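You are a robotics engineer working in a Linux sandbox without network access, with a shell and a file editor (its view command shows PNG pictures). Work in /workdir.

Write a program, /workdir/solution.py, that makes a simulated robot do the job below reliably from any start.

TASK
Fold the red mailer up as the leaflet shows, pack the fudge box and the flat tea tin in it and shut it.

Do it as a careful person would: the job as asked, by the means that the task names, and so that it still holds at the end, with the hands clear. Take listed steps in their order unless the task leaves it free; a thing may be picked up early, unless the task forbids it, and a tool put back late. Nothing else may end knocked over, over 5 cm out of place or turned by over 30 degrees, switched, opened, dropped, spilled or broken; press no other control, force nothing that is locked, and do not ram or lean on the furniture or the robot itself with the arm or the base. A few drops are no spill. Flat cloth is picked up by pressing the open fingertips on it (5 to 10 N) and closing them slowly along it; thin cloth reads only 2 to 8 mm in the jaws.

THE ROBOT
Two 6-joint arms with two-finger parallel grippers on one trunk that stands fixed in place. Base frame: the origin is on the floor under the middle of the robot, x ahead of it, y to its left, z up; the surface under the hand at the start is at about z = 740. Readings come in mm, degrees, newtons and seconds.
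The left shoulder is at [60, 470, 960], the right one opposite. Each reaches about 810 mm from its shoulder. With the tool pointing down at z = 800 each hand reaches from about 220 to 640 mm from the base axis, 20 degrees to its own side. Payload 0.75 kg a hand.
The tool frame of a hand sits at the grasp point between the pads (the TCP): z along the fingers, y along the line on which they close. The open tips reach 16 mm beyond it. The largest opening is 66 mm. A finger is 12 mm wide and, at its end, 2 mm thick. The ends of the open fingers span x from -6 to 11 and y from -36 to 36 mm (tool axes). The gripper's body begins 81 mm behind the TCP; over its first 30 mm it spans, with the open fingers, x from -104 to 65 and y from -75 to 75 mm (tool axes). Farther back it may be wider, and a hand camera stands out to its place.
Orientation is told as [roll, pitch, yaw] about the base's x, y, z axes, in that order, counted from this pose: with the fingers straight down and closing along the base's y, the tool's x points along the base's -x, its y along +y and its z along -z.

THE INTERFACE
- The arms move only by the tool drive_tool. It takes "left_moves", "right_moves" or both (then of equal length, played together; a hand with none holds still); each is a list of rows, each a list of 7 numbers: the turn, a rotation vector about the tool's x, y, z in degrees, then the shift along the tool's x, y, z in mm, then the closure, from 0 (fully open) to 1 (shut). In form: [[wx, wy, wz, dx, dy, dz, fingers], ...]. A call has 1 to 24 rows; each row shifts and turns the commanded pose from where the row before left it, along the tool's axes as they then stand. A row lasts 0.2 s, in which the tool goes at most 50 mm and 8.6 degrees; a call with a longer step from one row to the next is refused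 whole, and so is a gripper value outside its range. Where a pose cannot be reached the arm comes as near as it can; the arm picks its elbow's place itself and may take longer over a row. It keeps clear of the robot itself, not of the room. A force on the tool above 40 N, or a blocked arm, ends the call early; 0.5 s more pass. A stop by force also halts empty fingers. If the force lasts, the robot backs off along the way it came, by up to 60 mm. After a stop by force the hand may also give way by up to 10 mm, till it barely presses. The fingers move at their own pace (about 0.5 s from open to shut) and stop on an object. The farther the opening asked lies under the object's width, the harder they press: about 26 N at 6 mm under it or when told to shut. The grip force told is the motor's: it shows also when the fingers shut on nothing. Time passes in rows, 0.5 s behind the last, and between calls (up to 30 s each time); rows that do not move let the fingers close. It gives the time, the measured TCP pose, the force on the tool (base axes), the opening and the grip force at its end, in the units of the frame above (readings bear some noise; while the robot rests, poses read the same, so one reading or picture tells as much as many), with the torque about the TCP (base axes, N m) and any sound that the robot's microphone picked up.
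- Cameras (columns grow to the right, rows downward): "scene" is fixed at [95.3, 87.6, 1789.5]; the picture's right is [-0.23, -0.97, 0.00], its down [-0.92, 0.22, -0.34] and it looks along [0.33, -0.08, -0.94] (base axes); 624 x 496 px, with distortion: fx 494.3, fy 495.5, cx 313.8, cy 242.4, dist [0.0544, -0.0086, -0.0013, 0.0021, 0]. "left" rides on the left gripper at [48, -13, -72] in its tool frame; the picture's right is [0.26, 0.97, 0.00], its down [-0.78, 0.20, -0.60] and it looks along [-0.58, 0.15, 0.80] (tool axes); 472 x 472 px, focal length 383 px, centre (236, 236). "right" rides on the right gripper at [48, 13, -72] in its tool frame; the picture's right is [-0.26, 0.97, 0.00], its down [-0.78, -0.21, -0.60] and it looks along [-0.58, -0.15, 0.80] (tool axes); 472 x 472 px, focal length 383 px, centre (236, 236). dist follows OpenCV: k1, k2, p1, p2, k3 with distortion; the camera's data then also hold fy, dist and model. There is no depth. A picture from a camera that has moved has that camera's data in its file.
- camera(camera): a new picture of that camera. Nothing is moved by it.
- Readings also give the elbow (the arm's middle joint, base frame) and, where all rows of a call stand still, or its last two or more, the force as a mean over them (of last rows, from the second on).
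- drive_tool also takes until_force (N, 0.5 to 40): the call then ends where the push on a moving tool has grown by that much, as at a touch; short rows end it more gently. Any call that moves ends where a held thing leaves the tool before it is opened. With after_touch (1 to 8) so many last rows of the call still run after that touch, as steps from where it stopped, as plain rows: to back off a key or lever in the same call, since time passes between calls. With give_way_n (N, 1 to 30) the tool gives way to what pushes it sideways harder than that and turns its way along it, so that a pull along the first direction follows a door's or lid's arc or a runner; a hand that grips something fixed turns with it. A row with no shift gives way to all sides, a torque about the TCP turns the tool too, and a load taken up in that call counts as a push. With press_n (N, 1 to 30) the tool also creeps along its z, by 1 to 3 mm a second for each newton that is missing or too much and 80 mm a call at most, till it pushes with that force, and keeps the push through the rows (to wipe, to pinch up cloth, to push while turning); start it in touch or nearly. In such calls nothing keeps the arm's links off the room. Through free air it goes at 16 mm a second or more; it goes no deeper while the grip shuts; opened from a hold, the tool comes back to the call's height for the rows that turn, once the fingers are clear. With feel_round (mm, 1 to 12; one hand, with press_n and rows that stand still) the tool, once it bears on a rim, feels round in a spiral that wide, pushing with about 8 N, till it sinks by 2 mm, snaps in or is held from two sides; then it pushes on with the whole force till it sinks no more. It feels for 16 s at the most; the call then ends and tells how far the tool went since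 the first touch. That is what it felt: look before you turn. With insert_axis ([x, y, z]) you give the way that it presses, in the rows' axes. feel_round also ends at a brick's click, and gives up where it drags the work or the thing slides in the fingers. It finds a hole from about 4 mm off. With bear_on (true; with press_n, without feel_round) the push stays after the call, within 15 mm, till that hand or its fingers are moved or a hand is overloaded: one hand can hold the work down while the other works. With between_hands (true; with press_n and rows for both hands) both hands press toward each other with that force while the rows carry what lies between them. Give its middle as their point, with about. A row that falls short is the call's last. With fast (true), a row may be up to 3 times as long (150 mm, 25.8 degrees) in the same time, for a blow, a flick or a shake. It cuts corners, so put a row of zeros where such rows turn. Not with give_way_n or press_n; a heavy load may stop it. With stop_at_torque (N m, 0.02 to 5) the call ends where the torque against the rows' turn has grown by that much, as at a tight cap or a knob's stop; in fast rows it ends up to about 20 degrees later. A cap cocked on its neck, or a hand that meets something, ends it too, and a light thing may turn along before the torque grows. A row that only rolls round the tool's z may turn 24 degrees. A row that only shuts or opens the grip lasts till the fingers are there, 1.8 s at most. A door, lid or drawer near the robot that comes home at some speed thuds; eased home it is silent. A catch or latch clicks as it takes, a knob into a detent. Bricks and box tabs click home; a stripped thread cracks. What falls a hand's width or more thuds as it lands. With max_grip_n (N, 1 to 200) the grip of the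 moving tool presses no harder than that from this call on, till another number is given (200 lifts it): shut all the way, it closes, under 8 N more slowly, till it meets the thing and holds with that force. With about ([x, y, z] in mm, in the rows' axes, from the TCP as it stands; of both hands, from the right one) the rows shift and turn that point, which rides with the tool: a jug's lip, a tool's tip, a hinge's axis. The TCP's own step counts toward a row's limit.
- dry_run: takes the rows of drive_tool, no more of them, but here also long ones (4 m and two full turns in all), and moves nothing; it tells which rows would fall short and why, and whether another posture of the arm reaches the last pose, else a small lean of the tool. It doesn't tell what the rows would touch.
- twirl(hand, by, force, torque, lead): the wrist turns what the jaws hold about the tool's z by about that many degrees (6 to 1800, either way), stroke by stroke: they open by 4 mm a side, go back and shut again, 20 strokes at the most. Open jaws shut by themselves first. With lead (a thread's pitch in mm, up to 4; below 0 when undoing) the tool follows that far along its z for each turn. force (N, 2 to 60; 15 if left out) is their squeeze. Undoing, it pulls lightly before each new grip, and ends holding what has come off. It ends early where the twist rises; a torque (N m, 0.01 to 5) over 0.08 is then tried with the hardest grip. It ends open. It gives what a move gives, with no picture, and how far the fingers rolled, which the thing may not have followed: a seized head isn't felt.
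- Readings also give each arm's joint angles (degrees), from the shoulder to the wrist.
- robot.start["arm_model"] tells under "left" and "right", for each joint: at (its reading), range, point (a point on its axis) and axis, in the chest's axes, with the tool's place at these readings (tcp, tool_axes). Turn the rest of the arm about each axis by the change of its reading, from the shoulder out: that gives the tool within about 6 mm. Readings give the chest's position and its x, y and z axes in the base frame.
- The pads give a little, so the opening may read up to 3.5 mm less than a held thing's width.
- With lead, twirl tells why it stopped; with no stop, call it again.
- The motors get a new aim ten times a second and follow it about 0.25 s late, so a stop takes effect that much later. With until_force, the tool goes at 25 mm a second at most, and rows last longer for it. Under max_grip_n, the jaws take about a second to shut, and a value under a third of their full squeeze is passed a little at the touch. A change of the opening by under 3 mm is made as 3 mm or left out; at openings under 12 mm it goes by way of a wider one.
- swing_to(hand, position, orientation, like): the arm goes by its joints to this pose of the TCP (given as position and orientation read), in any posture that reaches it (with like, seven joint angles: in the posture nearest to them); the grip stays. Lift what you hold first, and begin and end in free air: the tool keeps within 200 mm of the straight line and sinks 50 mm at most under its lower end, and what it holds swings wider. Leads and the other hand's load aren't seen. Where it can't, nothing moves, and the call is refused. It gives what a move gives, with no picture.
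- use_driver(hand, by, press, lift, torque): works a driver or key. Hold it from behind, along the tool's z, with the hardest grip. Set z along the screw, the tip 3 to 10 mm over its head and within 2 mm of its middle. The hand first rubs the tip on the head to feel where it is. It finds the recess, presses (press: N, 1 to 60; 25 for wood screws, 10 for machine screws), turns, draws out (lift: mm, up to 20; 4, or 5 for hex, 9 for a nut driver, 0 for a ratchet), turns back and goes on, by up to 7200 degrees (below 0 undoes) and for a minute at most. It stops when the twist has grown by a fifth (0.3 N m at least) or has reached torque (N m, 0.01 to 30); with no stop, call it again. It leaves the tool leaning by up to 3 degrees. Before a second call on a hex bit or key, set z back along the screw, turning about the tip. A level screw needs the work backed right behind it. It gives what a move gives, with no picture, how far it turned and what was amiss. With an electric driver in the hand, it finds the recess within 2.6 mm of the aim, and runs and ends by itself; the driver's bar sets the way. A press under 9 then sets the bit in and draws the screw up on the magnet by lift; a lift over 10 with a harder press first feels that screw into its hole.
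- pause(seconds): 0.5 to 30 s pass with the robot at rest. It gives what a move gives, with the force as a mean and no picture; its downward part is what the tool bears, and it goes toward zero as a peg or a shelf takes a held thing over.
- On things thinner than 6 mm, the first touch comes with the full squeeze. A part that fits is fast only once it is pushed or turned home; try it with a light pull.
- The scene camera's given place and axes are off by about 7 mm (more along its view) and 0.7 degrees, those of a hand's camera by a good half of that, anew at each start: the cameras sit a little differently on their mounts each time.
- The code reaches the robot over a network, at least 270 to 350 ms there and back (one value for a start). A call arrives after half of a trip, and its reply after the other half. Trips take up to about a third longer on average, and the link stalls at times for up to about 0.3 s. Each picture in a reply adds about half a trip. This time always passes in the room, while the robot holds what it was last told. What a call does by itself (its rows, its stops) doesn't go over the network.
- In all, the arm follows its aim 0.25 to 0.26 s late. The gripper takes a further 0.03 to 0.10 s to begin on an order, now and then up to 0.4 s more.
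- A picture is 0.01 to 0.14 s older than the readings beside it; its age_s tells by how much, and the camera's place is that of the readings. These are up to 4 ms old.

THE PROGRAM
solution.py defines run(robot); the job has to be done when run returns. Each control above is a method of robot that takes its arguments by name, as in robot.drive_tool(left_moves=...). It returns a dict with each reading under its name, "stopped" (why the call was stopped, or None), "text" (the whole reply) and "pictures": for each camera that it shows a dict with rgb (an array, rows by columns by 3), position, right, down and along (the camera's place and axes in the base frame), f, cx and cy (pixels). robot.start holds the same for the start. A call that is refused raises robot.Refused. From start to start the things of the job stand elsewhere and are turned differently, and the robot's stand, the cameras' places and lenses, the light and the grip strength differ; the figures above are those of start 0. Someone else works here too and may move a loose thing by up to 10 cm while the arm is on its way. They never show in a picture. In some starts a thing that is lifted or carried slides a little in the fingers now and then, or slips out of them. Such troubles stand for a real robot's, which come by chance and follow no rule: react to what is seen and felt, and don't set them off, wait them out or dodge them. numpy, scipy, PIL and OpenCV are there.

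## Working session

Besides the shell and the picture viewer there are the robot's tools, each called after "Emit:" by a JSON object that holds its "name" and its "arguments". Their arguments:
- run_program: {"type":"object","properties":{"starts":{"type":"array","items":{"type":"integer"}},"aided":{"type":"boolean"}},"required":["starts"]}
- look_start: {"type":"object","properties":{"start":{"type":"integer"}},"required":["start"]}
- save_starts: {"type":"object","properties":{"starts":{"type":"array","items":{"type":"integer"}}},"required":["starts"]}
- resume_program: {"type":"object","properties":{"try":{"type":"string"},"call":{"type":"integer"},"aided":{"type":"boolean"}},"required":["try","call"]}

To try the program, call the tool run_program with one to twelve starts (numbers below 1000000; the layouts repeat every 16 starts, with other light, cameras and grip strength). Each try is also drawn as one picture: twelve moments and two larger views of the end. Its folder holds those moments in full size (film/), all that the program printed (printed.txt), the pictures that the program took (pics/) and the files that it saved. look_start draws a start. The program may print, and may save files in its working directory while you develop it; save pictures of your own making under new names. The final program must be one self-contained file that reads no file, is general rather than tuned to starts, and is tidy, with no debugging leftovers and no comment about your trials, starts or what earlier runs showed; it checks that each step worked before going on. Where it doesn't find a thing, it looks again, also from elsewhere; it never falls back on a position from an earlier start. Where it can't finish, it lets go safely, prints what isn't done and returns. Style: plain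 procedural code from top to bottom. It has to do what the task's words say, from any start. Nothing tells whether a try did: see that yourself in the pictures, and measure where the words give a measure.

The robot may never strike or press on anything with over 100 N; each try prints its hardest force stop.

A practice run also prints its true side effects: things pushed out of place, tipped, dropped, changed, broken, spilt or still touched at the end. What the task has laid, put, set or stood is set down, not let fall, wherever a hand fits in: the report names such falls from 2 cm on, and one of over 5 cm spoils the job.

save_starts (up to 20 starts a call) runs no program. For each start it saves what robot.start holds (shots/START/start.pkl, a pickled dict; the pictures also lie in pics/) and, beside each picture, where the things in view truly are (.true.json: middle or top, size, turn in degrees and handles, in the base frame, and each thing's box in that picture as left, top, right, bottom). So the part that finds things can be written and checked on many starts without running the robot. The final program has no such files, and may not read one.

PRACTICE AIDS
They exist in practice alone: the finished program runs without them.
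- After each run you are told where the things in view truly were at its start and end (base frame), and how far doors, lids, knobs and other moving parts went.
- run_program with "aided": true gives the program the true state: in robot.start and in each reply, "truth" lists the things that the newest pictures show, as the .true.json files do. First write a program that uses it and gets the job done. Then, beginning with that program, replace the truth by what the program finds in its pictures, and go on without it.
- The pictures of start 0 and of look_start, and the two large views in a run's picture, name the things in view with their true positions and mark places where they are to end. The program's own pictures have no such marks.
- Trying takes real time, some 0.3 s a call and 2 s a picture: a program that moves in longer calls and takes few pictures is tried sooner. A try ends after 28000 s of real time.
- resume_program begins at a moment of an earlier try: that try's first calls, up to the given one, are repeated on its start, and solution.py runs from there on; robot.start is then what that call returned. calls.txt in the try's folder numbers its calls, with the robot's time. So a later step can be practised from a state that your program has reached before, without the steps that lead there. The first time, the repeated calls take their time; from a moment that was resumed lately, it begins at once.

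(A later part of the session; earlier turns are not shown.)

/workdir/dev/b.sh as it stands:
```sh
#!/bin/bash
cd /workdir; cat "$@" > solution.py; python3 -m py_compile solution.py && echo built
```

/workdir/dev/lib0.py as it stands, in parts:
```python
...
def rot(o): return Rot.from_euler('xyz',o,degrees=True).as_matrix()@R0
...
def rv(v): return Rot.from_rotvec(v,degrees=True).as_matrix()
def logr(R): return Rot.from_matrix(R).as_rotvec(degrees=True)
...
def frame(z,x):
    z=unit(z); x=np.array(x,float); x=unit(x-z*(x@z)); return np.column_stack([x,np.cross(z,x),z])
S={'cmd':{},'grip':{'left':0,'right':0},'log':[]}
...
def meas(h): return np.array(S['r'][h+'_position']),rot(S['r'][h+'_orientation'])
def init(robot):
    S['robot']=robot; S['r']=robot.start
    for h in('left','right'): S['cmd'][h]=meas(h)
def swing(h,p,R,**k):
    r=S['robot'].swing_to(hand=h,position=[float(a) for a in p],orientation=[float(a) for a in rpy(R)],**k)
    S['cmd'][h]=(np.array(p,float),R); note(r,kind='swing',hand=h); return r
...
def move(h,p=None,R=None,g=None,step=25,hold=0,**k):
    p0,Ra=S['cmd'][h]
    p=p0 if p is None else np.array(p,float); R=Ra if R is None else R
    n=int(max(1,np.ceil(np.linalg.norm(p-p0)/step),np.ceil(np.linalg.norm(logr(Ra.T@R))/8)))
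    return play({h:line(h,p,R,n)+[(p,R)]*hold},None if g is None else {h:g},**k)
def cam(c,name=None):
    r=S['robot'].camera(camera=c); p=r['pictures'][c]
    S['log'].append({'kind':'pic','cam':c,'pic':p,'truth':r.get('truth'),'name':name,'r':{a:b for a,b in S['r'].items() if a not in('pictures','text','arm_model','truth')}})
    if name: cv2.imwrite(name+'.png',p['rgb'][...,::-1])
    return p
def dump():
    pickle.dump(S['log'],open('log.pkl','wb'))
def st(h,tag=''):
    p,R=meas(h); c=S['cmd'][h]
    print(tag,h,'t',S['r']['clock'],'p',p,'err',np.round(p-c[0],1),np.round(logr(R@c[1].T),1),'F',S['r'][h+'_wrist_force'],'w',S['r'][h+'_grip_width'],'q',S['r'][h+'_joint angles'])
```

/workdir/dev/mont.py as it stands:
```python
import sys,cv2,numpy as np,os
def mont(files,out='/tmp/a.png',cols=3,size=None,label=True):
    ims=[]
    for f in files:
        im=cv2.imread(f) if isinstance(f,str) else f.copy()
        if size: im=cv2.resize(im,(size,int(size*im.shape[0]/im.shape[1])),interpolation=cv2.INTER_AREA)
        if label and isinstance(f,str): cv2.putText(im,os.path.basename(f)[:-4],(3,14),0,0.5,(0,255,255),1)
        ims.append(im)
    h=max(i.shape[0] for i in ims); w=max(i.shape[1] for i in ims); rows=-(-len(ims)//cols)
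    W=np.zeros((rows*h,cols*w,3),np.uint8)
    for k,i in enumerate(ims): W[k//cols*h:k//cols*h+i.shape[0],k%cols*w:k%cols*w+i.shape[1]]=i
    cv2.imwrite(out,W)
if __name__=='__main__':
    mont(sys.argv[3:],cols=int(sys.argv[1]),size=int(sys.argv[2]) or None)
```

View /tmp/a.png

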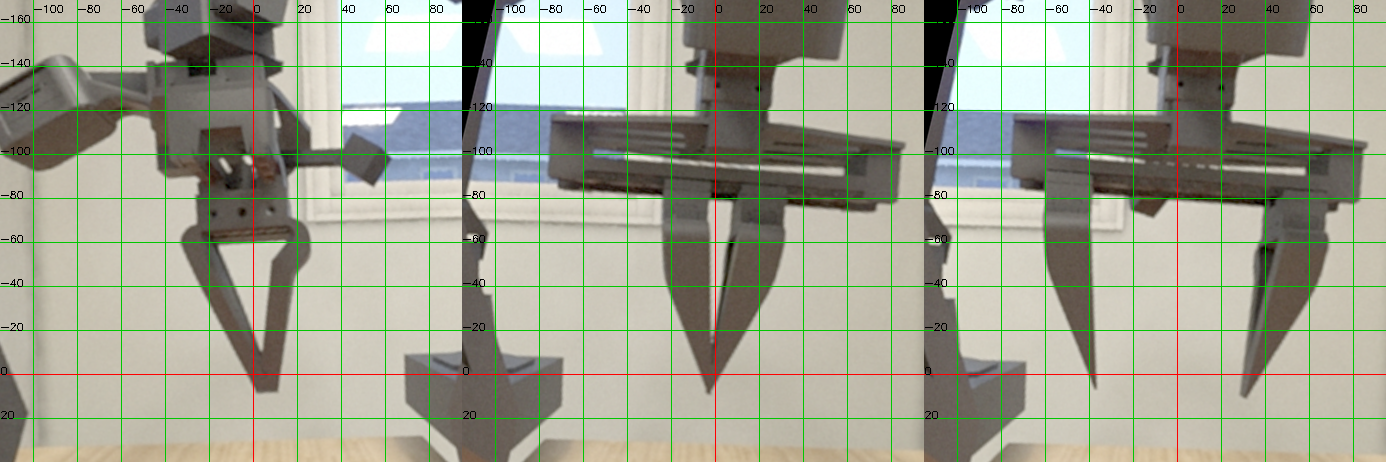

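```bash
cd /workdir; cat >> dev/lib0.py <<'E'
TIP=np.array([2.5,0,16.])
def tipto(h,tip,R,off=TIP,**k): return move(h,np.array(tip,float)-R@off,R,**k)
def tip(h,off=TIP): p,R=meas(h); return p+R@off
def ang(r=None):
    r=r or S['r']; t=r.get('truth') or []
    o={a['name'].replace('red mailer ','').replace('left ','L').replace('right ','R'):round(a['now']) for a in t if 'now' in a and abs(a['now'])>=1}
    m=[(a['centre'],a['yaw'],a['tilt']) for a in t if a['name']=='red mailer']
    return f'{o} {m}'
def boxT(truth):
    m=[a for a in truth if a['name']=='red mailer'][0]
    R=rv([0,0,m['yaw']]); c=np.array([m['centre'][0],m['centre'][1],740.])
    return (lambda x,y,z: c+R@np.array([x,y,z],float)),R
E
cat > dev/e2.py <<'E'
def run(robot):
    init(robot)
    B,RB=boxT(robot.start['truth'])
    cam('scene')
    # left holds the base
    Rl=frame(RB@[0.35,0.1,-1],RB@[0,-1,0])
    swing('left',B(-40,0,60)-Rl@TIP,Rl); move('left',g=1,hold=2); st('left')
    tipto('left',B(-40,0,15),Rl,hold=2); st('left'); print(tip('left'))
    for z in (5,-5,-15,-25):
        tipto('left',B(-40,0,z),Rl,step=5,hold=2); st('left'); print(tip('left'))
    # right: open, lower finger as a wedge under the inner wall's end
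    a=np.radians(40)
    Rr=frame(RB@[-np.cos(a),0,-np.sin(a)],RB@[0,-1,0])
    sg=1 if Rr[2,1]<0 else -1
    off=np.array([2.5,35*sg,16.])
    swing('right',B(225,25,60)-Rr@off,Rr); st('right')
    for z in (20,10,0,-10,-15):
        tipto('right',B(225,25,z),Rr,off,step=8,hold=2); st('right'); print(tip('right',off))
    cam('right','a0')
    for x in (215,205,195,185,175,165,150):
        tipto('right',B(x,25,-10),Rr,off,step=4,hold=1); st('right'); print(RB.T@(tip('right',off)-B(0,0,0)),ang())
        cam('right',f'b{x}')
    cam('scene','s')
    dump()
E
dev/b.sh dev/lib0.py dev/e2.py
```

```text
built
```

Emit:
{"name": "run_program", "arguments": {"starts": [13], "aided": true}}

```text
start 13: the program ran to its end; ended at 40 s after 30 calls; force stops 2, the hardest at 40 N; side effects: gift mailer is still touched; gift mailer right inner is still touched; picture: runs/004_start13/film.png
truly, at the start (base frame, mm): red mailer middle [330.0, -1.0, 741.0], turned -79.0 degrees; fudge box middle [269.0, 352.0, 748.0], turned 148.0 degrees; red mailer inside top [334.0, 0.0, 743.0], turned -79.0 degrees; flat tea tin middle [351.0, -321.0, 748.0], turned 112.0 degrees; red mailer left back ear middle [387.0, 120.0, 741.0], turned to 0.0 degrees (shut 90.0, open 0.0); red mailer left lid wing middle [468.0, 126.0, 741.0], turned to 0.0 degrees (shut 90.0, open 0.0); red mailer left inner wall middle [295.0, 177.0, 741.0], turned to -0.0 degrees (shut 90.0, open 0.0); red mailer right outer wall middle [353.0, -116.0, 741.0], turned to -0.0 degrees (shut 90.0, open 0.0); red mailer left wall top middle [301.0, 146.0, 741.0], turned to -0.0 degrees (shut 90.0, open 0.0); red mailer right wall top middle [360.0, -148.0, 741.0], turned to -0.0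 degrees (shut 90.0, open 0.0); red mailer right front ear middle [274.0, -122.0, 741.0], turned to -0.0 degrees (shut 90.0, open 0.0); red mailer right inner wall middle [366.0, -179.0, 741.0], turned to -0.0 degrees (shut 90.0, open 0.0); red mailer left outer wall middle [308.0, 114.0, 741.0], turned to -0.0 degrees (shut 90.0, open 0.0); red mailer right back ear middle [429.0, -91.0, 741.0], turned to 0.0 degrees (shut 90.0, open 0.0); red mailer front wall middle [252.0, -17.0, 741.0], turned to 0.0 degrees (shut 90.0, open 0.0); red mailer back wall middle [410.0, 15.0, 741.0], turned to -0.0 degrees (shut 90.0, open 0.0)
truly, at the end (base frame, mm): red mailer middle [324.0, 54.0, 742.0], turned -76.0 degrees; fudge box middle [269.0, 352.0, 748.0], turned 148.0 degrees; flat tea tin middle [351.0, -321.0, 748.0], turned 112.0 degrees; red mailer right inner wall middle [367.0, -122.0, 742.0], turned to 0.2 degrees (shut 90.0, open 0.0); red mailer right wall top middle [360.0, -92.0, 742.0], turned to 0.2 degrees (shut 90.0, open 0.0); red mailer front wall middle [246.0, 34.0, 742.0], turned to 0.3 degrees (shut 90.0, open 0.0); red mailer back wall middle [402.0, 73.0, 742.0], turned to -0.0 degrees (shut 90.0, open 0.0); red mailer right outer wall middle [352.0, -60.0, 742.0], turned to 0.0 degrees (shut 90.0, open 0.0); red mailer right back ear middle [426.0, -31.0, 742.0], turned to 0.0 degrees (shut 90.0, open 0.0); red mailer right front ear middle [273.0, -70.0, 742.0], turned to 0.1 degrees (shut 90.0, open 0.0); red mailer left outer wall middle [295.0, 168.0, 742.0], turned to 0.0 degrees (shut 90.0, open 0.0); red mailer left front ear middle [221.0, 139.0, 742.0], turned to 0.1 degrees (shut 90.0, open 0.0); red mailer left back ear middle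 [375.0, 177.0, 742.0], turned to 0.1 degrees (shut 90.0, open 0.0); red mailer lid middle [478.0, 92.0, 741.0], turned to 0.0 degrees (shut 90.0, open 0.0); red mailer left wall top middle [288.0, 199.0, 742.0], turned to 0.0 degrees (shut 90.0, open 0.0); red mailer right lid wing middle [502.0, -3.0, 742.0], turned to 0.1 degrees (shut 90.0, open 0.0)
truly, parts that move: red mailer left back ear turns from 90 (shut) to 0 (open) degrees: 0 at the start, 0 to 0.1 on the way, 0.1 at the end; red mailer left lid wing turns from 90 (shut) to 0 (open) degrees: 0 at the start, 0 to 0 on the way, 0 at the end; red mailer left inner wall turns from 90 (shut) to 0 (open) degrees: -0 at the start, -0 to -0 on the way, 0 at the end; red mailer right outer wall turns from 90 (shut) to 0 (open) degrees: -0 at the start, -0 to 0.3 on the way, 0 at the end; red mailer left wall top turns from 90 (shut) to 0 (open) degrees: -0 at the start, -0 to -0 on the way, 0 at the end; red mailer right wall top turns from 90 (shut) to 0 (open) degrees: -0 at the start, -0 to 0.3 on the way, 0.2 at the end; red mailer right front ear turns from 90 (shut) to 0 (open) degrees: -0 at the start, -0 to 0.1 on the way, 0.1 at the end; red mailer right inner wall turns from 90 (shut) to 0 (open) degrees: -0 at the start, -0 to 0.3 on the way, 0.2 at the end
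r [-3.2 -1.2 -2.5] [-0.3  0.6  0. ] F [-1.4, -0.5, 1.9] w 66.0 q [17.1, 35.9, 0.0, 112.2, 69.9, 54.1, -48.7]
[ 393.9438538  -218.53079799  747.56802749]
 right t 20.0 p [ 393.2 -208.2  773.5] err [-4.8 -1.6 -3.6] [-0.4  0.8  0. ] F [-0.7, -0.5, 0.4] w 66.0 q [17.1, 37.6, 0.0, 112.2, 70.8, 53.7, -50.3]
[ 392.15355704 -218.96778793  736.48365631]
 right t 21.6 p [ 393.2 -209.   769.8] err [-4.8 -2.4  2.7] [-0.   1.2 -0.2] F [-11.6, -11.7, 19.7] w 64.0 q [16.9, 38.3, 0.0, 112.0, 71.4, 53.8, -50.8]
[ 391.87563643 -219.54626748  732.72882112]
 right t 23.1 p [ 393.5 -209.3  769.3] err [-4.5 -2.7  7.2] [ 0.1  1.5 -0.4] F [-16.1, -16.0, 28.2] w 63.2 q [16.8, 38.5, 0.0, 112.0, 71.5, 54.0, -50.8]
[ 391.98696029 -219.73807557  732.20542777]
STOPPED stopped in row 4 (right hand): the force on the tool passed its limit at 40 N (the readings are from after the stop); the commanded pose is now the measured one
 right t 25.3 p [ 393.8 -208.8  770.7] err [0. 0. 0.] [0. 0. 0.] F [-1.1, -0.4, 3.5] w 65.2 q [16.7, 38.4, 0.0, 111.9, 71.6, 54.3, -49.7]
[225.92914193  18.79836721  -6.3710642 ] {} [([336.0, -11.0, 741.0], -79.0, 0)]
 right t 28.0 p [ 399.5 -193.6  770.8] err [ 5.3 -6.7  3.7] [-0.2 -0.9 -0.4] F [-0.8, -7.0, 5.0] w 66.0 q [19.1, 38.5, 0.0, 110.6, 73.1, 51.9, -50.9]
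[212.80810585  29.41720083  -6.2550557 ] {} [([339.0, -6.0, 741.0], -76.0, 0)]
 right t 30.1 p [ 398.3 -184.8  771. ] err [ 6.1 -7.7  3.9] [-0.3 -1.1 -0.3] F [0.4, -6.1, 3.9] w 66.0 q [20.4, 38.6, 0.0, 110.3, 73.8, 51.2, -50.6]
[204.00966577  30.06536865  -6.04337249] {} [([337.0, 2.0, 741.0], -75.0, 0)]
 right t 32.3 p [ 395.5 -175.1  770.6] err [ 5.2 -7.8  3.5] [-0.3 -1.  -0.3] F [-0.2, -6.4, 1.8] w 66.0 q [21.9, 38.7, 0.0, 110.0, 74.7, 50.5, -50.0]
[193.9532784   29.10301065  -6.4400806 ] {} [([334.0, 12.0, 741.0], -75.0, 0)]
 right t 34.4 p [ 389.9 -160.6  770.9] err [ 1.5 -3.1  3.8] [-0.  -0.9  0.2] F [-2.3, -3.1, 2.5] w 65.8 q [24.0, 39.0, 0.0, 109.5, 76.0, 50.0, -49.7]
[178.47407032  26.46498784  -6.19488028] {} [([330.0, 28.0, 742.0], -76.0, 0)]
 right t 36.6 p [ 387.6 -149.5  770.7] err [ 1.1 -1.8  3.6] [ 0.1 -1.   0.2] F [-1.5, -0.8, 2.7] w 65.5 q [25.6, 39.3, 0.0, 108.9, 77.1, 49.3, -49.2]
[167.0742232   26.39005949  -6.41621093] {} [([328.0, 39.0, 741.0], -76.0, 0)]
 right t 38.9 p [ 383.4 -134.6  770.7] err [-0.3 -1.7  3.6] [-0.  -1.   0.4] F [-2.6, -1.4, 3.1] w 65.8 q [27.8, 39.6, 0.0, 108.1, 78.2, 48.2, -48.2]
[151.71755704  25.14642276  -6.39817058] {} [([324.0, 54.0, 742.0], -76.0, 0)]
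```

```bash
cd /workdir/runs/004_start13; head -24 printed.txt | cut -c1-200; python3 ../../dev/mont.py 3 400 a0.png b205.png b185.png b150.png s.png
```

```text
 left t 4.2 p [322.4  45.6 812.6] err [ 0.1  1.9 -2.7] [0.2 0.1 0. ] F [-0.3, -0.2, 1.2] w 0.0 q [57.5, 29.7, 0.0, 99.8, 3.7, 31.0, 66.6]
 left t 5.9 p [321.3  47.3 767.3] err [-1.   3.6 -3. ] [0.2 0.1 0.1] F [0.0, -0.2, 1.5] w 0.0 q [57.5, 35.1, 0.0, 100.8, 4.6, 24.5, 65.7]
[321.32565893  41.93483153 752.0204611 ]
 left t 7.5 p [321.5  46.8 760.6] err [-0.8  3.1  0.3] [-0.  -0.   0.1] F [-1.5, 1.9, 7.2] w 0.0 q [57.5, 36.1, 0.0, 100.9, 4.8, 23.2, 65.4]
[321.56691936  41.36314184 745.34594824]
 left t 9.1 p [323.2  44.2 760.3] err [ 0.9  0.5 10. ] [-0.8 -0.4  0.1] F [-4.8, 7.2, 18.1] w 0.0 q [57.5, 36.3, 0.0, 100.8, 5.1, 22.2, 65.2]
[323.36876929  38.5688681  745.11738262]
 left t 10.7 p [326.4  39.4 760.2] err [ 4.1 -4.3 19.9] [-1.7 -1.   0.2] F [-6.6, 11.6, 25.7] w 0.0 q [57.5, 36.8, 0.0, 100.2, 5.3, 21.3, 65.0]
[326.74671425  33.51157414 745.1183479 ]
STOPPED stopped in row 3 (left hand): the force on the tool passed its limit at 40 N (the readings are from after the stop); the commanded pose is now the measured one
 left t 12.0 p [327.1  36.  761.6] err [0. 0. 0.] [0. 0. 0.] F [1.2, -2.6, 0.1] w 0.0 q [57.7, 36.8, 0.0, 99.9, 5.3, 20.7, 65.0]
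[327.54239122  29.97568711 746.57462332]
 right t 14.3 p [ 396.8 -206.2  835.3] err [-1.2  0.4 -1.8] [-0.5  0.4  0.5] F [1.1, 0.5, 0.8] w 66.0 q [17.3, 28.2, 0.0, 112.1, 64.7, 57.0, -40.2]
 right t 16.6 p [ 396.  -207.4  794.1] err [-2.  -0.8 -3. ] [-0.3  0.5  0.1] F [0.7, 1.0, 0.8] w 66.0 q [17.2, 34.5, 0.0, 112.2, 69.0, 54.5, -47.2]
[ 395.22601203 -218.11983179  757.06304347]
 right t 18.3 p [ 394.8 -207.8  784.6] err [-3.2 -1.2 -2.5] [-0.3  0.6  0. ] F [-1.4, -0.5, 1.9] w 66.0 q [17.1, 35.9, 0.0, 112.2, 69.9, 54.1, -48.7]
[ 393.9438538  -218.53079799  747.56802749]
 right t 20.0 p [ 393.2 -208.2  773.5] err [-4.8 -1.6 -3.6] [-0.4  0.8  0. ] F [-0.7, -0.5, 0.4] w 66.0 q [17.1, 37.6, 0.0, 112.2, 70.8, 53.7, -50.3]
[ 392.15355704 -218.96778793  736.48365631]
 right t 21.6 p [ 393.2 -209.   769.8] err [-4.8 -2.4  2.7] [-0.   1.2 -0.2] F [-11.6, -11.7, 19.7] w 64.0 q [16.9, 38.3, 0.0, 112.0, 71.4, 53.8, -50.8]
[ 391.87563643 -219.54626748  732.72882112]
 right t 23.1 p [ 393.5 -209.3  769.3] err [-4.5 -2.7  7.2] [ 0.1  1.5 -0.4] F [-16.1, -16.0, 28.2] w 63.2 q [16.8, 38.5, 0.0, 112.0, 71.5, 54.0, -50.8]
[ 391.98696029 -219.73807557  732.20542777]
STOPPED stopped in row 4 (right hand): the force on the tool passed its limit at 40 N (the readings are from after the stop); the commanded pose is now the measured one
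```

View /tmp/a.png

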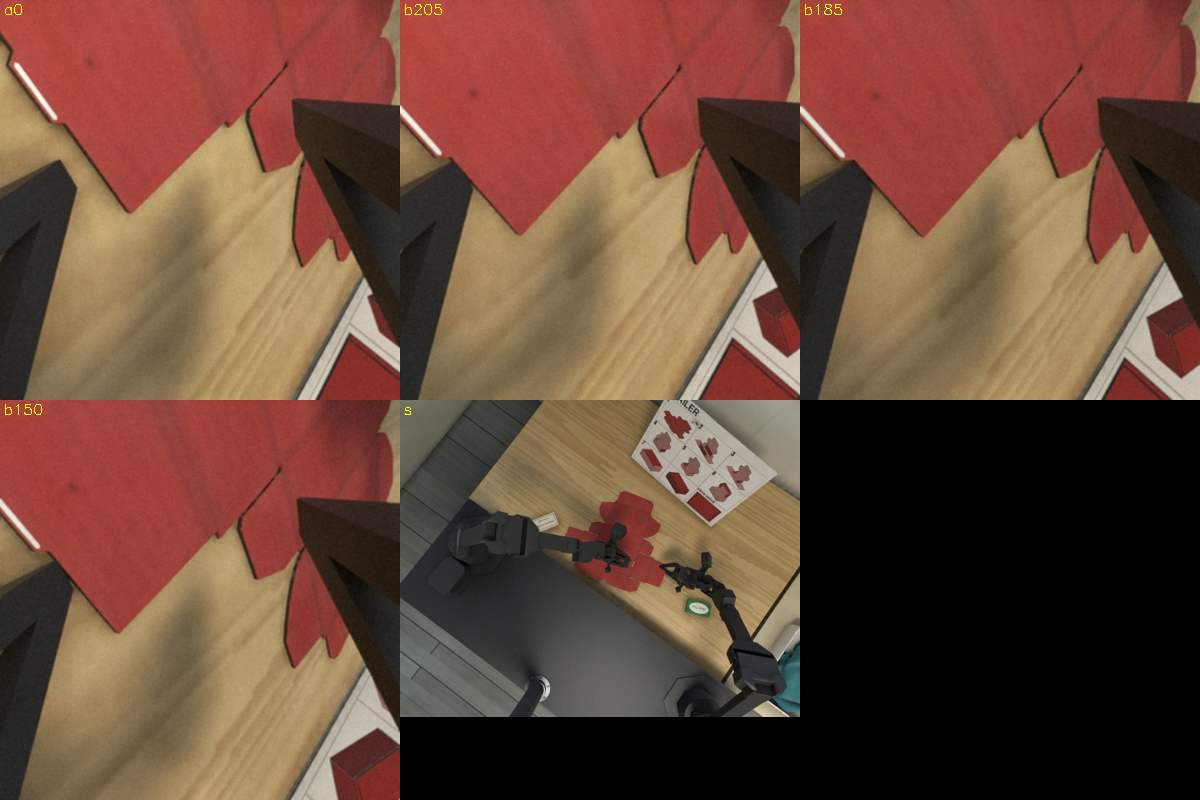

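```bash
cd /workdir; cat > dev/e2.py <<'E'
def run(robot):
    init(robot)
    B,RB=boxT(robot.start['truth'])
    cam('scene')
    Rl=frame(RB@[0.35,0.1,-1],RB@[0,-1,0])
    swing('left',B(-40,0,60)-Rl@TIP,Rl); move('left',g=1,hold=2)
    tipto('left',B(-40,0,15),Rl,hold=2)
    tipto('left',B(-40,0,-3),Rl,step=5,hold=2); st('left')
    a=np.radians(40)
    Rr=frame(RB@[-np.cos(a),0,-np.sin(a)],RB@[0,-1,0])
    sg=1 if Rr[2,1]<0 else -1
    off=np.array([2.5,35*sg,16.])
    swing('right',B(225,25,60)-Rr@off,Rr)
    tipto('right',B(225,25,10),Rr,off,hold=2)
    tipto('right',B(225,25,-6),Rr,off,step=4,hold=2)
    for x,z in ((215,-6),(208,-6),(202,-6),(196,-6),(196,0),(196,6),(194,12),(190,20),(180,25),(170,35),(160,45),(140,45)):
        tipto('right',B(x,25,z),Rr,off,step=3,hold=1); print(x,z,np.round(RB.T@(tip('right',off)-B(0,0,0)),1),S['r']['right_wrist_force'],ang())
        cam('right',f'b{x}_{z}')
    cam('scene','s')
    dump()
E
dev/b.sh dev/lib0.py dev/e2.py
```

```text
built
```

Emit:
{"name": "run_program", "arguments": {"starts": [13], "aided": true}}

```text
start 13: the program ran to its end; ended at 42 s after 33 calls; force stops 0; side effects: gift mailer is still touched; gift mailer right inner is still touched; picture: runs/005_start13/film.png
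truly, at the start (base frame, mm): red mailer middle [330.0, -1.0, 741.0], turned -79.0 degrees; fudge box middle [269.0, 352.0, 748.0], turned 148.0 degrees; red mailer inside top [334.0, 0.0, 743.0], turned -79.0 degrees; flat tea tin middle [351.0, -321.0, 748.0], turned 112.0 degrees; red mailer left back ear middle [387.0, 120.0, 741.0], turned to 0.0 degrees (shut 90.0, open 0.0); red mailer left lid wing middle [468.0, 126.0, 741.0], turned to 0.0 degrees (shut 90.0, open 0.0); red mailer left inner wall middle [295.0, 177.0, 741.0], turned to -0.0 degrees (shut 90.0, open 0.0); red mailer right outer wall middle [353.0, -116.0, 741.0], turned to -0.0 degrees (shut 90.0, open 0.0); red mailer left wall top middle [301.0, 146.0, 741.0], turned to -0.0 degrees (shut 90.0, open 0.0); red mailer right wall top middle [360.0, -148.0, 741.0], turned to -0.0 degrees (shut 90.0, open 0.0); red mailer right front ear middle [274.0, -122.0, 741.0], turned to -0.0 degrees (shut 90.0, open 0.0); red mailer right inner wall middle [366.0, -179.0, 741.0], turned to -0.0 degrees (shut 90.0, open 0.0); red mailer left outer wall middle [308.0, 114.0, 741.0], turned to -0.0 degrees (shut 90.0, open 0.0); red mailer right back ear middle [429.0, -91.0, 741.0], turned to 0.0 degrees (shut 90.0, open 0.0); red mailer front wall middle [252.0, -17.0, 741.0], turned to 0.0 degrees (shut 90.0, open 0.0); red mailer back wall middle [410.0, 15.0, 741.0], turned to -0.0 degrees (shut 90.0, open 0.0)
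truly, at the end (base frame, mm): red mailer middle [334.0, -4.0, 741.0], turned -78.0 degrees; fudge box middle [269.0, 352.0, 748.0], turned 148.0 degrees; flat tea tin middle [351.0, -321.0, 748.0], turned 112.0 degrees; red mailer left outer wall middle [309.0, 111.0, 742.0], turned to 0.0 degrees (shut 90.0, open 0.0); red mailer right inner wall middle [367.0, -150.0, 770.0], turned to 93.8 degrees (shut 90.0, open 0.0); red mailer front wall middle [256.0, -21.0, 742.0], turned to 0.1 degrees (shut 90.0, open 0.0); red mailer back wall middle [413.0, 14.0, 742.0], turned to 0.0 degrees (shut 90.0, open 0.0); red mailer right wall top middle [367.0, -150.0, 742.0], turned to 4.1 degrees (shut 90.0, open 0.0); red mailer left front ear middle [234.0, 84.0, 742.0], turned to 0.0 degrees (shut 90.0, open 0.0); red mailer left back ear middle [388.0, 118.0, 742.0], turned to 0.0 degrees (shut 90.0, open 0.0); red mailer right outer wall middle [360.0, -119.0, 741.0], turned to -0.1 degrees (shut 90.0, open 0.0); red mailer right back ear middle [435.0, -92.0, 742.0], turned to 0.0 degrees (shut 90.0, open 0.0); red mailer left inner wall middle [295.0, 173.0, 742.0], turned to -0.0 degrees (shut 90.0, open 0.0); red mailer right front ear middle [280.0, -126.0, 742.0], turned to -0.0 degrees (shut 90.0, open 0.0); red mailer right lid wing middle [512.0, -65.0, 742.0], turned to -0.0 degrees (shut 90.0, open 0.0); red mailer lid middle [490.0, 31.0, 742.0], turned to -0.0 degrees (shut 90.0, open 0.0)
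truly, parts that move: red mailer left back ear turns from 90 (shut) to 0 (open) degrees: 0 at the start, 0 to 0 on the way, 0 at the end; red mailer left lid wing turns from 90 (shut) to 0 (open) degrees: 0 at the start, 0 to 0 on the way, 0 at the end; red mailer left inner wall turns from 90 (shut) to 0 (open) degrees: -0 at the start, -0 to -0 on the way, -0 at the end; red mailer right outer wall turns from 90 (shut) to 0 (open) degrees: -0 at the start, -0.1 to 0.1 on the way, -0.1 at the end; red mailer left wall top turns from 90 (shut) to 0 (open) degrees: -0 at the start, -0 to -0 on the way, -0 at the end; red mailer right wall top turns from 90 (shut) to 0 (open) degrees: -0 at the start, -0 to 5.4 on the way, 4.1 at the end; red mailer right front ear turns from 90 (shut) to 0 (open) degrees: -0 at the start, -0 to -0 on the way, -0 at the end; red mailer right inner wall turns from 90 (shut) to 0 (open) degrees: -0 at the start, -0 to 93.8 on the way, 93.8 at the end
 left t 7.8 p [322.6  44.4 760.3] err [0.3 0.7 8. ] [-0.3 -0.3  0.3] F [-4.8, 7.3, 17.4] w 0.0 q [57.6, 36.3, 0.0, 100.5, 4.4, 23.0, 66.0]
215 -6 [224.9  20.5  -6.6] [-9.1, -15.2, 17.0] {} [([333.0, -5.0, 741.0], -79.0, 0)]
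208 -6 [222.1  23.1  -6.9] [-8.6, -19.6, 21.0] {} [([333.0, -5.0, 741.0], -79.0, 0)]
202 -6 [217.2  26.   -6.7] [-3.4, -16.7, 17.4] {} [([333.0, -5.0, 741.0], -79.0, 0)]
196 -6 [211.8  29.7  -6.3] [0.6, -15.0, 12.9] {} [([333.0, -5.0, 741.0], -79.0, 0)]
196 0 [211.6  30.1  -6.2] [3.4, -14.9, 9.4] {} [([333.0, -5.0, 741.0], -79.0, 0)]
196 6 [211.7  28.4  -6.2] [5.8, -12.1, 2.6] {} [([333.0, -5.0, 741.0], -79.0, 0)]
194 12 [211.7  26.2  -5.9] [6.7, -11.5, -2.8] {} [([333.0, -5.0, 741.0], -79.0, 0)]
190 20 [211.   26.8   1.9] [6.1, -15.6, -0.7] {'Rinner wall': 4, 'Rwall top': 3} [([333.0, -5.0, 741.0], -78.0, 0)]
180 25 [209.   29.1   8.5] [5.1, -21.9, 3.0] {'Rinner wall': 9, 'Rwall top': 5} [([334.0, -5.0, 741.0], -78.0, 0)]
170 35 [193.7  32.1  32. ] [-1.2, -22.4, 16.8] {'Rinner wall': 43} [([334.0, -4.0, 741.0], -77.0, 0)]
160 45 [167.   31.3  46.9] [4.2, -4.1, 13.3] {'Rinner wall': 76} [([334.0, -4.0, 741.0], -77.0, 0)]
140 45 [145.9  30.5  48.5] [2.6, -1.5, 5.4] {'Rinner wall': 93, 'Rwall top': 4} [([334.0, -4.0, 741.0], -77.0, 0)]
```

```bash
cd /workdir; tail -3 runs/005_start13/calls.txt; cat >> dev/lib0.py <<'E'
def restore(robot,folder,n=-1):
    L=[l for l in pickle.load(open(f'/workdir/runs/{folder}/log.pkl','rb')) if l['kind']!='pic']
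    S['robot']=robot; S['r']=L[n]; S['cmd']=L[n]['cmd']
    S['grip']={h:(1 if L[n][h+'_grasp_force']>5 else round(1-L[n][h+'_grip_width']/66,1)) for h in('left','right')}
    return L
E
cat > dev/e3.py <<'E'
def run(robot):
    L=restore(robot,'005_start13')
    B,RB=boxT(L[-1]['truth'])
    Rr=S['cmd']['right'][1]
    sg=1 if Rr[2,1]<0 else -1
    off=np.array([2.5,35*sg,16.])
    def go(x,z,pic=False,hold=1):
        tipto('right',B(x,25,z),Rr,off,step=6,hold=hold); print(x,z,np.round(RB.T@(tip('right',off)-B(0,0,0)),1),S['r']['right_wrist_force'],ang())
        if pic: cam('right',f'b{x}_{z}')
    go(200,45,True)
    for k in range(3): r=robot.pause(seconds=5); print(r['clock'],ang(r))
    for x,z in((150,45),(135,43),(125,40),(115,35),(105,28)): go(x,z,x==105)
    go(150,45); go(200,45,True)
    for k in range(2): r=robot.pause(seconds=5); print(r['clock'],ang(r))
    cam('scene','s')
    dump()
E
dev/b.sh dev/lib0.py dev/e3.py
```

```text
31 41.1 s drive_tool
32 41.5 s camera
33 42.0 s camera
built
```

Emit:
{"name": "resume_program", "arguments": {"try": "runs/005_start13", "call": 32, "aided": true}}

```text
start 13: the program ran to its end; ended at 91 s after 17 calls; force stops 0; side effects: gift mailer is still touched; picture: runs/006_start13/film.png
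truly, at the start (base frame, mm): red mailer middle [330.0, -1.0, 741.0], turned -79.0 degrees; fudge box middle [269.0, 352.0, 748.0], turned 148.0 degrees; red mailer inside top [334.0, 0.0, 743.0], turned -79.0 degrees; flat tea tin middle [351.0, -321.0, 748.0], turned 112.0 degrees; red mailer left back ear middle [387.0, 120.0, 741.0], turned to 0.0 degrees (shut 90.0, open 0.0); red mailer left lid wing middle [468.0, 126.0, 741.0], turned to 0.0 degrees (shut 90.0, open 0.0); red mailer left inner wall middle [295.0, 177.0, 741.0], turned to -0.0 degrees (shut 90.0, open 0.0); red mailer right outer wall middle [353.0, -116.0, 741.0], turned to -0.0 degrees (shut 90.0, open 0.0); red mailer left wall top middle [301.0, 146.0, 741.0], turned to -0.0 degrees (shut 90.0, open 0.0); red mailer right wall top middle [360.0, -148.0, 741.0], turned to -0.0 degrees (shut 90.0, open 0.0); red mailer right front ear middle [274.0, -122.0, 741.0], turned to -0.0 degrees (shut 90.0, open 0.0); red mailer right inner wall middle [366.0, -179.0, 741.0], turned to -0.0 degrees (shut 90.0, open 0.0); red mailer left outer wall middle [308.0, 114.0, 741.0], turned to -0.0 degrees (shut 90.0, open 0.0); red mailer right back ear middle [429.0, -91.0, 741.0], turned to 0.0 degrees (shut 90.0, open 0.0); red mailer front wall middle [252.0, -17.0, 741.0], turned to 0.0 degrees (shut 90.0, open 0.0); red mailer back wall middle [410.0, 15.0, 741.0], turned to -0.0 degrees (shut 90.0, open 0.0)
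truly, at the end (base frame, mm): red mailer middle [335.0, -6.0, 741.0], turned -77.0 degrees; fudge box middle [269.0, 352.0, 748.0], turned 148.0 degrees; flat tea tin middle [351.0, -321.0, 748.0], turned 112.0 degrees; red mailer right inner wall middle [373.0, -178.0, 758.0], turned to 37.3 degrees (shut 90.0, open 0.0); red mailer left outer wall middle [310.0, 109.0, 742.0], turned to 0.1 degrees (shut 90.0, open 0.0); red mailer right wall top middle [368.0, -152.0, 742.0], turned to -1.5 degrees (shut 90.0, open 0.0); red mailer front wall middle [257.0, -23.0, 742.0], turned to 0.1 degrees (shut 90.0, open 0.0); red mailer back wall middle [414.0, 12.0, 742.0], turned to 0.0 degrees (shut 90.0, open 0.0); red mailer left front ear middle [235.0, 82.0, 742.0], turned to 0.0 degrees (shut 90.0, open 0.0); red mailer left back ear middle [389.0, 116.0, 742.0], turned to 0.0 degrees (shut 90.0, open 0.0); red mailer right outer wall middle [361.0, -120.0, 742.0], turned to 0.2 degrees (shut 90.0, open 0.0); red mailer right back ear middle [436.0, -93.0, 742.0], turned to 0.0 degrees (shut 90.0, open 0.0); red mailer left inner wall middle [296.0, 171.0, 742.0], turned to -0.0 degrees (shut 90.0, open 0.0); red mailer right front ear middle [281.0, -128.0, 742.0], turned to -0.0 degrees (shut 90.0, open 0.0); red mailer lid middle [491.0, 29.0, 742.0], turned to -0.0 degrees (shut 90.0, open 0.0); red mailer left lid wing middle [470.0, 125.0, 742.0], turned to 0.0 degrees (shut 90.0, open 0.0)
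truly, parts that move: red mailer left back ear turns from 90 (shut) to 0 (open) degrees: 0 at the start, 0 to 0 on the way, 0 at the end; red mailer left lid wing turns from 90 (shut) to 0 (open) degrees: 0 at the start, 0 to 0 on the way, 0 at the end; red mailer left inner wall turns from 90 (shut) to 0 (open) degrees: -0 at the start, -0 to -0 on the way, -0 at the end; red mailer right outer wall turns from 90 (shut) to 0 (open) degrees: -0 at the start, -0.1 to 0.2 on the way, 0.2 at the end; red mailer left wall top turns from 90 (shut) to 0 (open) degrees: -0 at the start, -0 to -0 on the way, -0 at the end; red mailer right wall top turns from 90 (shut) to 0 (open) degrees: -0 at the start, -1.5 to 5.4 on the way, -1.5 at the end; red mailer right front ear turns from 90 (shut) to 0 (open) degrees: -0 at the start, -0 to -0 on the way, -0 at the end; red mailer right inner wall turns from 90 (shut) to 0 (open) degrees: -0 at the start, -0 to 93.3 on the way, 37.3 at the end
200 45 [201.9  24.   41.9] [0.0, 0.1, 1.1] {'Rinner wall': 48} [([334.0, -4.0, 741.0], -77.0, 0)]
51.4 {'Rinner wall': 48} [([335.0, -4.0, 741.0], -77.0, 0)]
57.2 {'Rinner wall': 48} [([335.0, -5.0, 741.0], -77.0, 0)]
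63.0 {'Rinner wall': 48} [([335.0, -5.0, 741.0], -77.0, 0)]
150 45 [152.8  18.7  37.5] [-1.9, -1.0, 2.1] {'Rinner wall': 48} [([335.0, -5.0, 741.0], -77.0, 0)]
135 43 [139.6  18.8  36.5] [-2.1, -1.6, 1.4] {'Rinner wall': 48} [([335.0, -5.0, 741.0], -77.0, 0)]
125 40 [129.3  19.3  34.3] [-2.2, -1.3, 1.5] {'Rinner wall': 48} [([335.0, -5.0, 741.0], -77.0, 0)]
115 35 [119.2  20.1  30. ] [-1.9, -1.8, 1.5] {'Rinner wall': 48} [([335.0, -5.0, 741.0], -77.0, 0)]
105 28 [107.7  18.6  23. ] [-2.9, -2.0, 2.5] {'Rinner wall': 48} [([335.0, -5.0, 741.0], -77.0, 0)]
150 45 [151.4  18.2  25.9] [1.8, 1.2, -1.9] {'Rinner wall': 42} [([335.0, -5.0, 741.0], -77.0, 0)]
200 45 [200.7  18.2  28.5] [3.0, 1.1, -2.7] {'Rinner wall': 37, 'Rwall top': -2} [([335.0, -5.0, 741.0], -77.0, 0)]
84.9 {'Rinner wall': 37, 'Rwall top': -2} [([335.0, -6.0, 741.0], -77.0, 0)]
90.7 {'Rinner wall': 37, 'Rwall top': -2} [([335.0, -6.0, 741.0], -77.0, 0)]
```

```bash
cd /workdir; cat > dev/e3.py <<'E'
def run(robot):
    L=restore(robot,'005_start13')
    B,RB=boxT(L[-1]['truth'])
    Rr=S['cmd']['right'][1]
    sg=1 if Rr[2,1]<0 else -1
    off=np.array([2.5,35*sg,16.])
    def go(x,z,pic=False,hold=1):
        tipto('right',B(x,25,z),Rr,off,step=6,hold=hold); print(round(x),round(z),np.round(RB.T@(tip('right',off)-B(0,0,0)),1),S['r']['right_wrist_force'],ang())
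        if pic: cam('right',f'b{x:.0f}_{z:.0f}')
    def arc(a,r=42,**k): go(152+r*np.cos(np.radians(a)),r*np.sin(np.radians(a))-5,**k)
    arc(70); arc(40); arc(25)
    for a in (50,75,100,110,120): arc(a)
    for a in (90,60,40): arc(a)
    for a in (75,100,120,135,150): arc(a,pic=a==150)
    for a in (120,90,60,45): arc(a)
    for k in range(2): r=robot.pause(seconds=10); print(r['clock'],ang(r))
    cam('scene','s')
    dump()
E
dev/b.sh dev/lib0.py dev/e3.py
```

```text
built
```

Emit:
{"name": "resume_program", "arguments": {"try": "runs/005_start13", "call": 32, "aided": true}}

```text
start 13: the program ran to its end; ended at 100 s after 24 calls; force stops 0; side effects: gift mailer is still touched; gift mailer right inner is still touched; picture: runs/007_start13/film.png
truly, at the start (base frame, mm): red mailer middle [330.0, -1.0, 741.0], turned -79.0 degrees; fudge box middle [269.0, 352.0, 748.0], turned 148.0 degrees; red mailer inside top [334.0, 0.0, 743.0], turned -79.0 degrees; flat tea tin middle [351.0, -321.0, 748.0], turned 112.0 degrees; red mailer left back ear middle [387.0, 120.0, 741.0], turned to 0.0 degrees (shut 90.0, open 0.0); red mailer left lid wing middle [468.0, 126.0, 741.0], turned to 0.0 degrees (shut 90.0, open 0.0); red mailer left inner wall middle [295.0, 177.0, 741.0], turned to -0.0 degrees (shut 90.0, open 0.0); red mailer right outer wall middle [353.0, -116.0, 741.0], turned to -0.0 degrees (shut 90.0, open 0.0); red mailer left wall top middle [301.0, 146.0, 741.0], turned to -0.0 degrees (shut 90.0, open 0.0); red mailer right wall top middle [360.0, -148.0, 741.0], turned to -0.0 degrees (shut 90.0, open 0.0); red mailer right front ear middle [274.0, -122.0, 741.0], turned to -0.0 degrees (shut 90.0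, open 0.0); red mailer right inner wall middle [366.0, -179.0, 741.0], turned to -0.0 degrees (shut 90.0, open 0.0); red mailer left outer wall middle [308.0, 114.0, 741.0], turned to -0.0 degrees (shut 90.0, open 0.0); red mailer right back ear middle [429.0, -91.0, 741.0], turned to 0.0 degrees (shut 90.0, open 0.0); red mailer front wall middle [252.0, -17.0, 741.0], turned to 0.0 degrees (shut 90.0, open 0.0); red mailer back wall middle [410.0, 15.0, 741.0], turned to -0.0 degrees (shut 90.0, open 0.0)
truly, at the end (base frame, mm): red mailer middle [338.0, -5.0, 741.0], turned -75.0 degrees; fudge box middle [269.0, 352.0, 748.0], turned 148.0 degrees; red mailer inside top [341.0, -4.0, 743.0], turned -75.0 degrees; flat tea tin middle [351.0, -321.0, 748.0], turned 112.0 degrees; red mailer right inner wall middle [382.0, -178.0, 754.0], turned to 27.6 degrees (shut 90.0, open 0.0); red mailer right wall top middle [375.0, -150.0, 742.0], turned to -2.1 degrees (shut 90.0, open 0.0); red mailer left outer wall middle [308.0, 108.0, 742.0], turned to 0.1 degrees (shut 90.0, open 0.0); red mailer right outer wall middle [367.0, -119.0, 742.0], turned to 0.2 degrees (shut 90.0, open 0.0); red mailer front wall middle [260.0, -25.0, 742.0], turned to 0.1 degrees (shut 90.0, open 0.0); red mailer back wall middle [416.0, 15.0, 742.0], turned to 0.0 degrees (shut 90.0, open 0.0); red mailer left back ear middle [387.0, 119.0, 742.0], turned to 0.0 degrees (shut 90.0, open 0.0); red mailer left front ear middle [234.0, 79.0, 742.0], turned to 0.0 degrees (shut 90.0, open 0.0); red mailer right back ear middle [441.0, -89.0, 742.0], turned to 0.0 degrees (shut 90.0, open 0.0); red mailer left inner wall middle [292.0, 170.0, 742.0], turned to -0.0 degrees (shut 90.0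, open 0.0); red mailer right front ear middle [288.0, -129.0, 742.0], turned to -0.0 degrees (shut 90.0, open 0.0); red mailer right lid wing middle [517.0, -60.0, 742.0], turned to -0.0 degrees (shut 90.0, open 0.0)
truly, parts that move: red mailer left back ear turns from 90 (shut) to 0 (open) degrees: 0 at the start, 0 to 0 on the way, 0 at the end; red mailer left lid wing turns from 90 (shut) to 0 (open) degrees: 0 at the start, 0 to 0 on the way, 0 at the end; red mailer left inner wall turns from 90 (shut) to 0 (open) degrees: -0 at the start, -0 to -0 on the way, -0 at the end; red mailer right outer wall turns from 90 (shut) to 0 (open) degrees: -0 at the start, -0.1 to 0.3 on the way, 0.2 at the end; red mailer left wall top turns from 90 (shut) to 0 (open) degrees: -0 at the start, -0 to -0 on the way, -0 at the end; red mailer right wall top turns from 90 (shut) to 0 (open) degrees: -0 at the start, -3.4 to 4.1 on the way, -2.1 at the end; red mailer right front ear turns from 90 (shut) to 0 (open) degrees: -0 at the start, -0 to -0 on the way, -0 at the end; red mailer right inner wall turns from 90 (shut) to 0 (open) degrees: -0 at the start, -0 to 93.3 on the way, 27.6 at the end
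166 34 [160.6  24.2  46.9] [-7.5, -5.6, 22.0] {'Rinner wall': 81, 'Rwall top': -2} [([335.0, -4.0, 742.0], -77.0, 0)]
184 22 [195.7  31.8  25.8] [0.7, -14.2, 10.6] {'Rinner wall': 36, 'Rwall top': -2} [([337.0, -4.0, 741.0], -75.0, 0)]
190 13 [192.6  25.1  10.5] [0.5, 0.5, 1.7] {'Rinner wall': 21, 'Rwall top': -3} [([337.0, -4.0, 741.0], -75.0, 0)]
179 27 [183.   18.1  10.3] [1.5, 0.3, -1.3] {'Rinner wall': 22, 'Rwall top': -3} [([337.0, -4.0, 741.0], -75.0, 0)]
163 36 [167.6  14.6  17. ] [-1.5, -0.6, -1.8] {'Rinner wall': 32, 'Rwall top': -2} [([337.0, -4.0, 741.0], -75.0, 0)]
145 36 [149.   14.4  19. ] [-1.2, -1.1, -0.8] {'Rinner wall': 37, 'Rwall top': -1} [([337.0, -4.0, 741.0], -75.0, 0)]
138 34 [142.5  15.3  20.3] [-0.5, -1.4, 0.2] {'Rinner wall': 37, 'Rwall top': -1} [([337.0, -4.0, 741.0], -75.0, 0)]
131 31 [135.3  18.7  22.9] [-1.3, -0.5, 0.9] {'Rinner wall': 37, 'Rwall top': -1} [([337.0, -4.0, 741.0], -75.0, 0)]
152 37 [153.2  18.8  20.3] [2.5, 2.4, -1.2] {'Rinner wall': 37, 'Rwall top': -1} [([337.0, -4.0, 741.0], -75.0, 0)]
173 31 [174.2  19.2  17.7] [2.1, 1.6, -1.1] {'Rinner wall': 31, 'Rwall top': -2} [([337.0, -4.0, 741.0], -75.0, 0)]
184 22 [184.5  22.4  17. ] [1.3, 0.6, 0.0] {'Rinner wall': 28, 'Rwall top': -2} [([337.0, -4.0, 741.0], -75.0, 0)]
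163 36 [167.4  14.4  17.4] [0.3, 0.0, -1.4] {'Rinner wall': 32, 'Rwall top': -2} [([337.0, -5.0, 741.0], -75.0, 0)]
145 36 [150.6  15.5  20.3] [-0.3, 0.0, -0.9] {'Rinner wall': 37, 'Rwall top': -1} [([337.0, -5.0, 741.0], -75.0, 0)]
131 31 [134.5  18.5  23.6] [-0.9, -1.3, 1.4] {'Rinner wall': 37, 'Rwall top': -1} [([337.0, -5.0, 741.0], -75.0, 0)]
122 25 [124.6  19.5  19. ] [-1.7, -2.2, 1.0] {'Rwall top': -1, 'Rinner wall': 37} [([337.0, -5.0, 741.0], -75.0, 0)]
116 16 [119.   19.8  10.8] [-2.8, -2.3, 2.1] {'Rwall top': -1, 'Rinner wall': 37} [([337.0, -5.0, 741.0], -75.0, 0)]
131 31 [133.6  18.5  13.1] [2.3, 1.5, -2.2] {'Rwall top': -2, 'Rinner wall': 37} [([337.0, -5.0, 741.0], -75.0, 0)]
152 37 [154.1  18.   18.9] [2.7, 1.1, -3.1] {'Rinner wall': 37, 'Rwall top': -2} [([337.0, -5.0, 741.0], -75.0, 0)]
173 31 [174.3  20.2  17.7] [0.6, 1.1, -1.3] {'Rinner wall': 31, 'Rwall top': -2} [([337.0, -5.0, 741.0], -75.0, 0)]
182 25 [183.1  21.4  16.2] [0.5, 1.3, -1.2] {'Rinner wall': 28, 'Rwall top': -2} [([337.0, -5.0, 741.0], -75.0, 0)]
88.3 {'Rinner wall': 28, 'Rwall top': -2} [([338.0, -5.0, 741.0], -75.0, 0)]
99.1 {'Rinner wall': 28, 'Rwall top': -2} [([338.0, -5.0, 741.0], -75.0, 0)]
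```

```bash
cd /workdir; cat > dev/kin.py <<'E'
SIDE={'left':1,'right':-1}
def Rx(a): c,s=np.cos(a),np.sin(a); return np.array([[1,0,0],[0,c,-s],[0,s,c]])
def Ry(a): c,s=np.cos(a),np.sin(a); return np.array([[c,0,s],[0,1,0],[-s,0,c]])
def Rz(a): c,s=np.cos(a),np.sin(a); return np.array([[c,-s,0],[s,c,0],[0,0,1]])
FL=np.array([[0,0,1.],[0,1,0],[-1,0,0]])
def fk(h,q,full=False):
    s=SIDE[h]; a=np.radians(q)
    o0=np.array([60,470.*s,960]); A0=Rz(-s*a[0]); A1=A0@Ry(a[1]); o2=o0+A1@[60,0,300]
    A2=A1@Ry(a[2]-np.pi/2); A3=A2@Rx(-s*a[3]); o4=o2+A2@[300,0,0]; A4=A3@Ry(a[4]); A5=A4@Rx(-s*a[5])
    p=o4+A5@[199.7,0,0]; R=A5@FL
    if full: return p,R,np.array([o0,o0,o2,o4,o4,o4]),np.array([[0,0,-s],A0[:,1],A1[:,1],-s*A2[:,0],A3[:,1],-s*A4[:,0]])
    return p,R
def joints(r,h): return np.delete(np.array(r[h+'_joint angles'],float),2)
E
cat > /tmp/t.py <<'E'
import sys; sys.path.insert(0,'/workdir/dev')
exec(open('/workdir/dev/lib0.py').read()); exec(open('/workdir/dev/kin.py').read())
for f in ('003_start1','005_start13'):
  L=[l for l in pickle.load(open(f'runs/{f}/log.pkl','rb')) if l['kind']!='pic']
  for l in L[1::5]:
    for h in SIDE:
        p,R=fk(h,joints(l,h)); Rm=rot(l[h+'_orientation'])
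        print(h,np.round(Rm.T@(l[h+'_position']-p),1),np.round(logr(R.T@Rm),2))
E
python3 /tmp/t.py
```

```text
left [-0.1  0.7  0.2] [-0.01 -0.05 -0.16]
right [ 0.2  0.7 -0.2] [-0.    0.03  0.07]
left [ 0.4 -0.1 -0.6] [-0.02 -0.06 -0.03]
right [-0.3  0.5 -0.3] [ 0.03 -0.11  0.01]
left [-0.3 -0.4 -0.1] [-0.   -0.1  -0.13]
right [-0.   0.3 -0.2] [ 0.05 -0.09  0.07]
left [ 0.4  0.2 -0.8] [-0.03 -0.06 -0.03]
right [ 0.4  0.4 -0.2] [0.07 0.03 0.14]
left [0.6 0.9 0.1] [-0.05  0.02  0.  ]
right [ 0.7 -0.2  0.5] [ 0.07  0.01 -0.  ]
left [0.4 0.7 0.1] [-0.05  0.02 -0.03]
right [-0.   0.3 -0.4] [ 0.04 -0.14 -0.08]
left [ 0.1  0.7 -0.4] [-0.07 -0.   -0.03]
right [ 0.4  0.  -0.6] [-0.06 -0.07  0.12]
left [-0.4  0.  -0.6] [ 0.03 -0.05 -0.13]
right [ 0.  -0.1 -0.3] [ 0.   -0.05  0.01]
```

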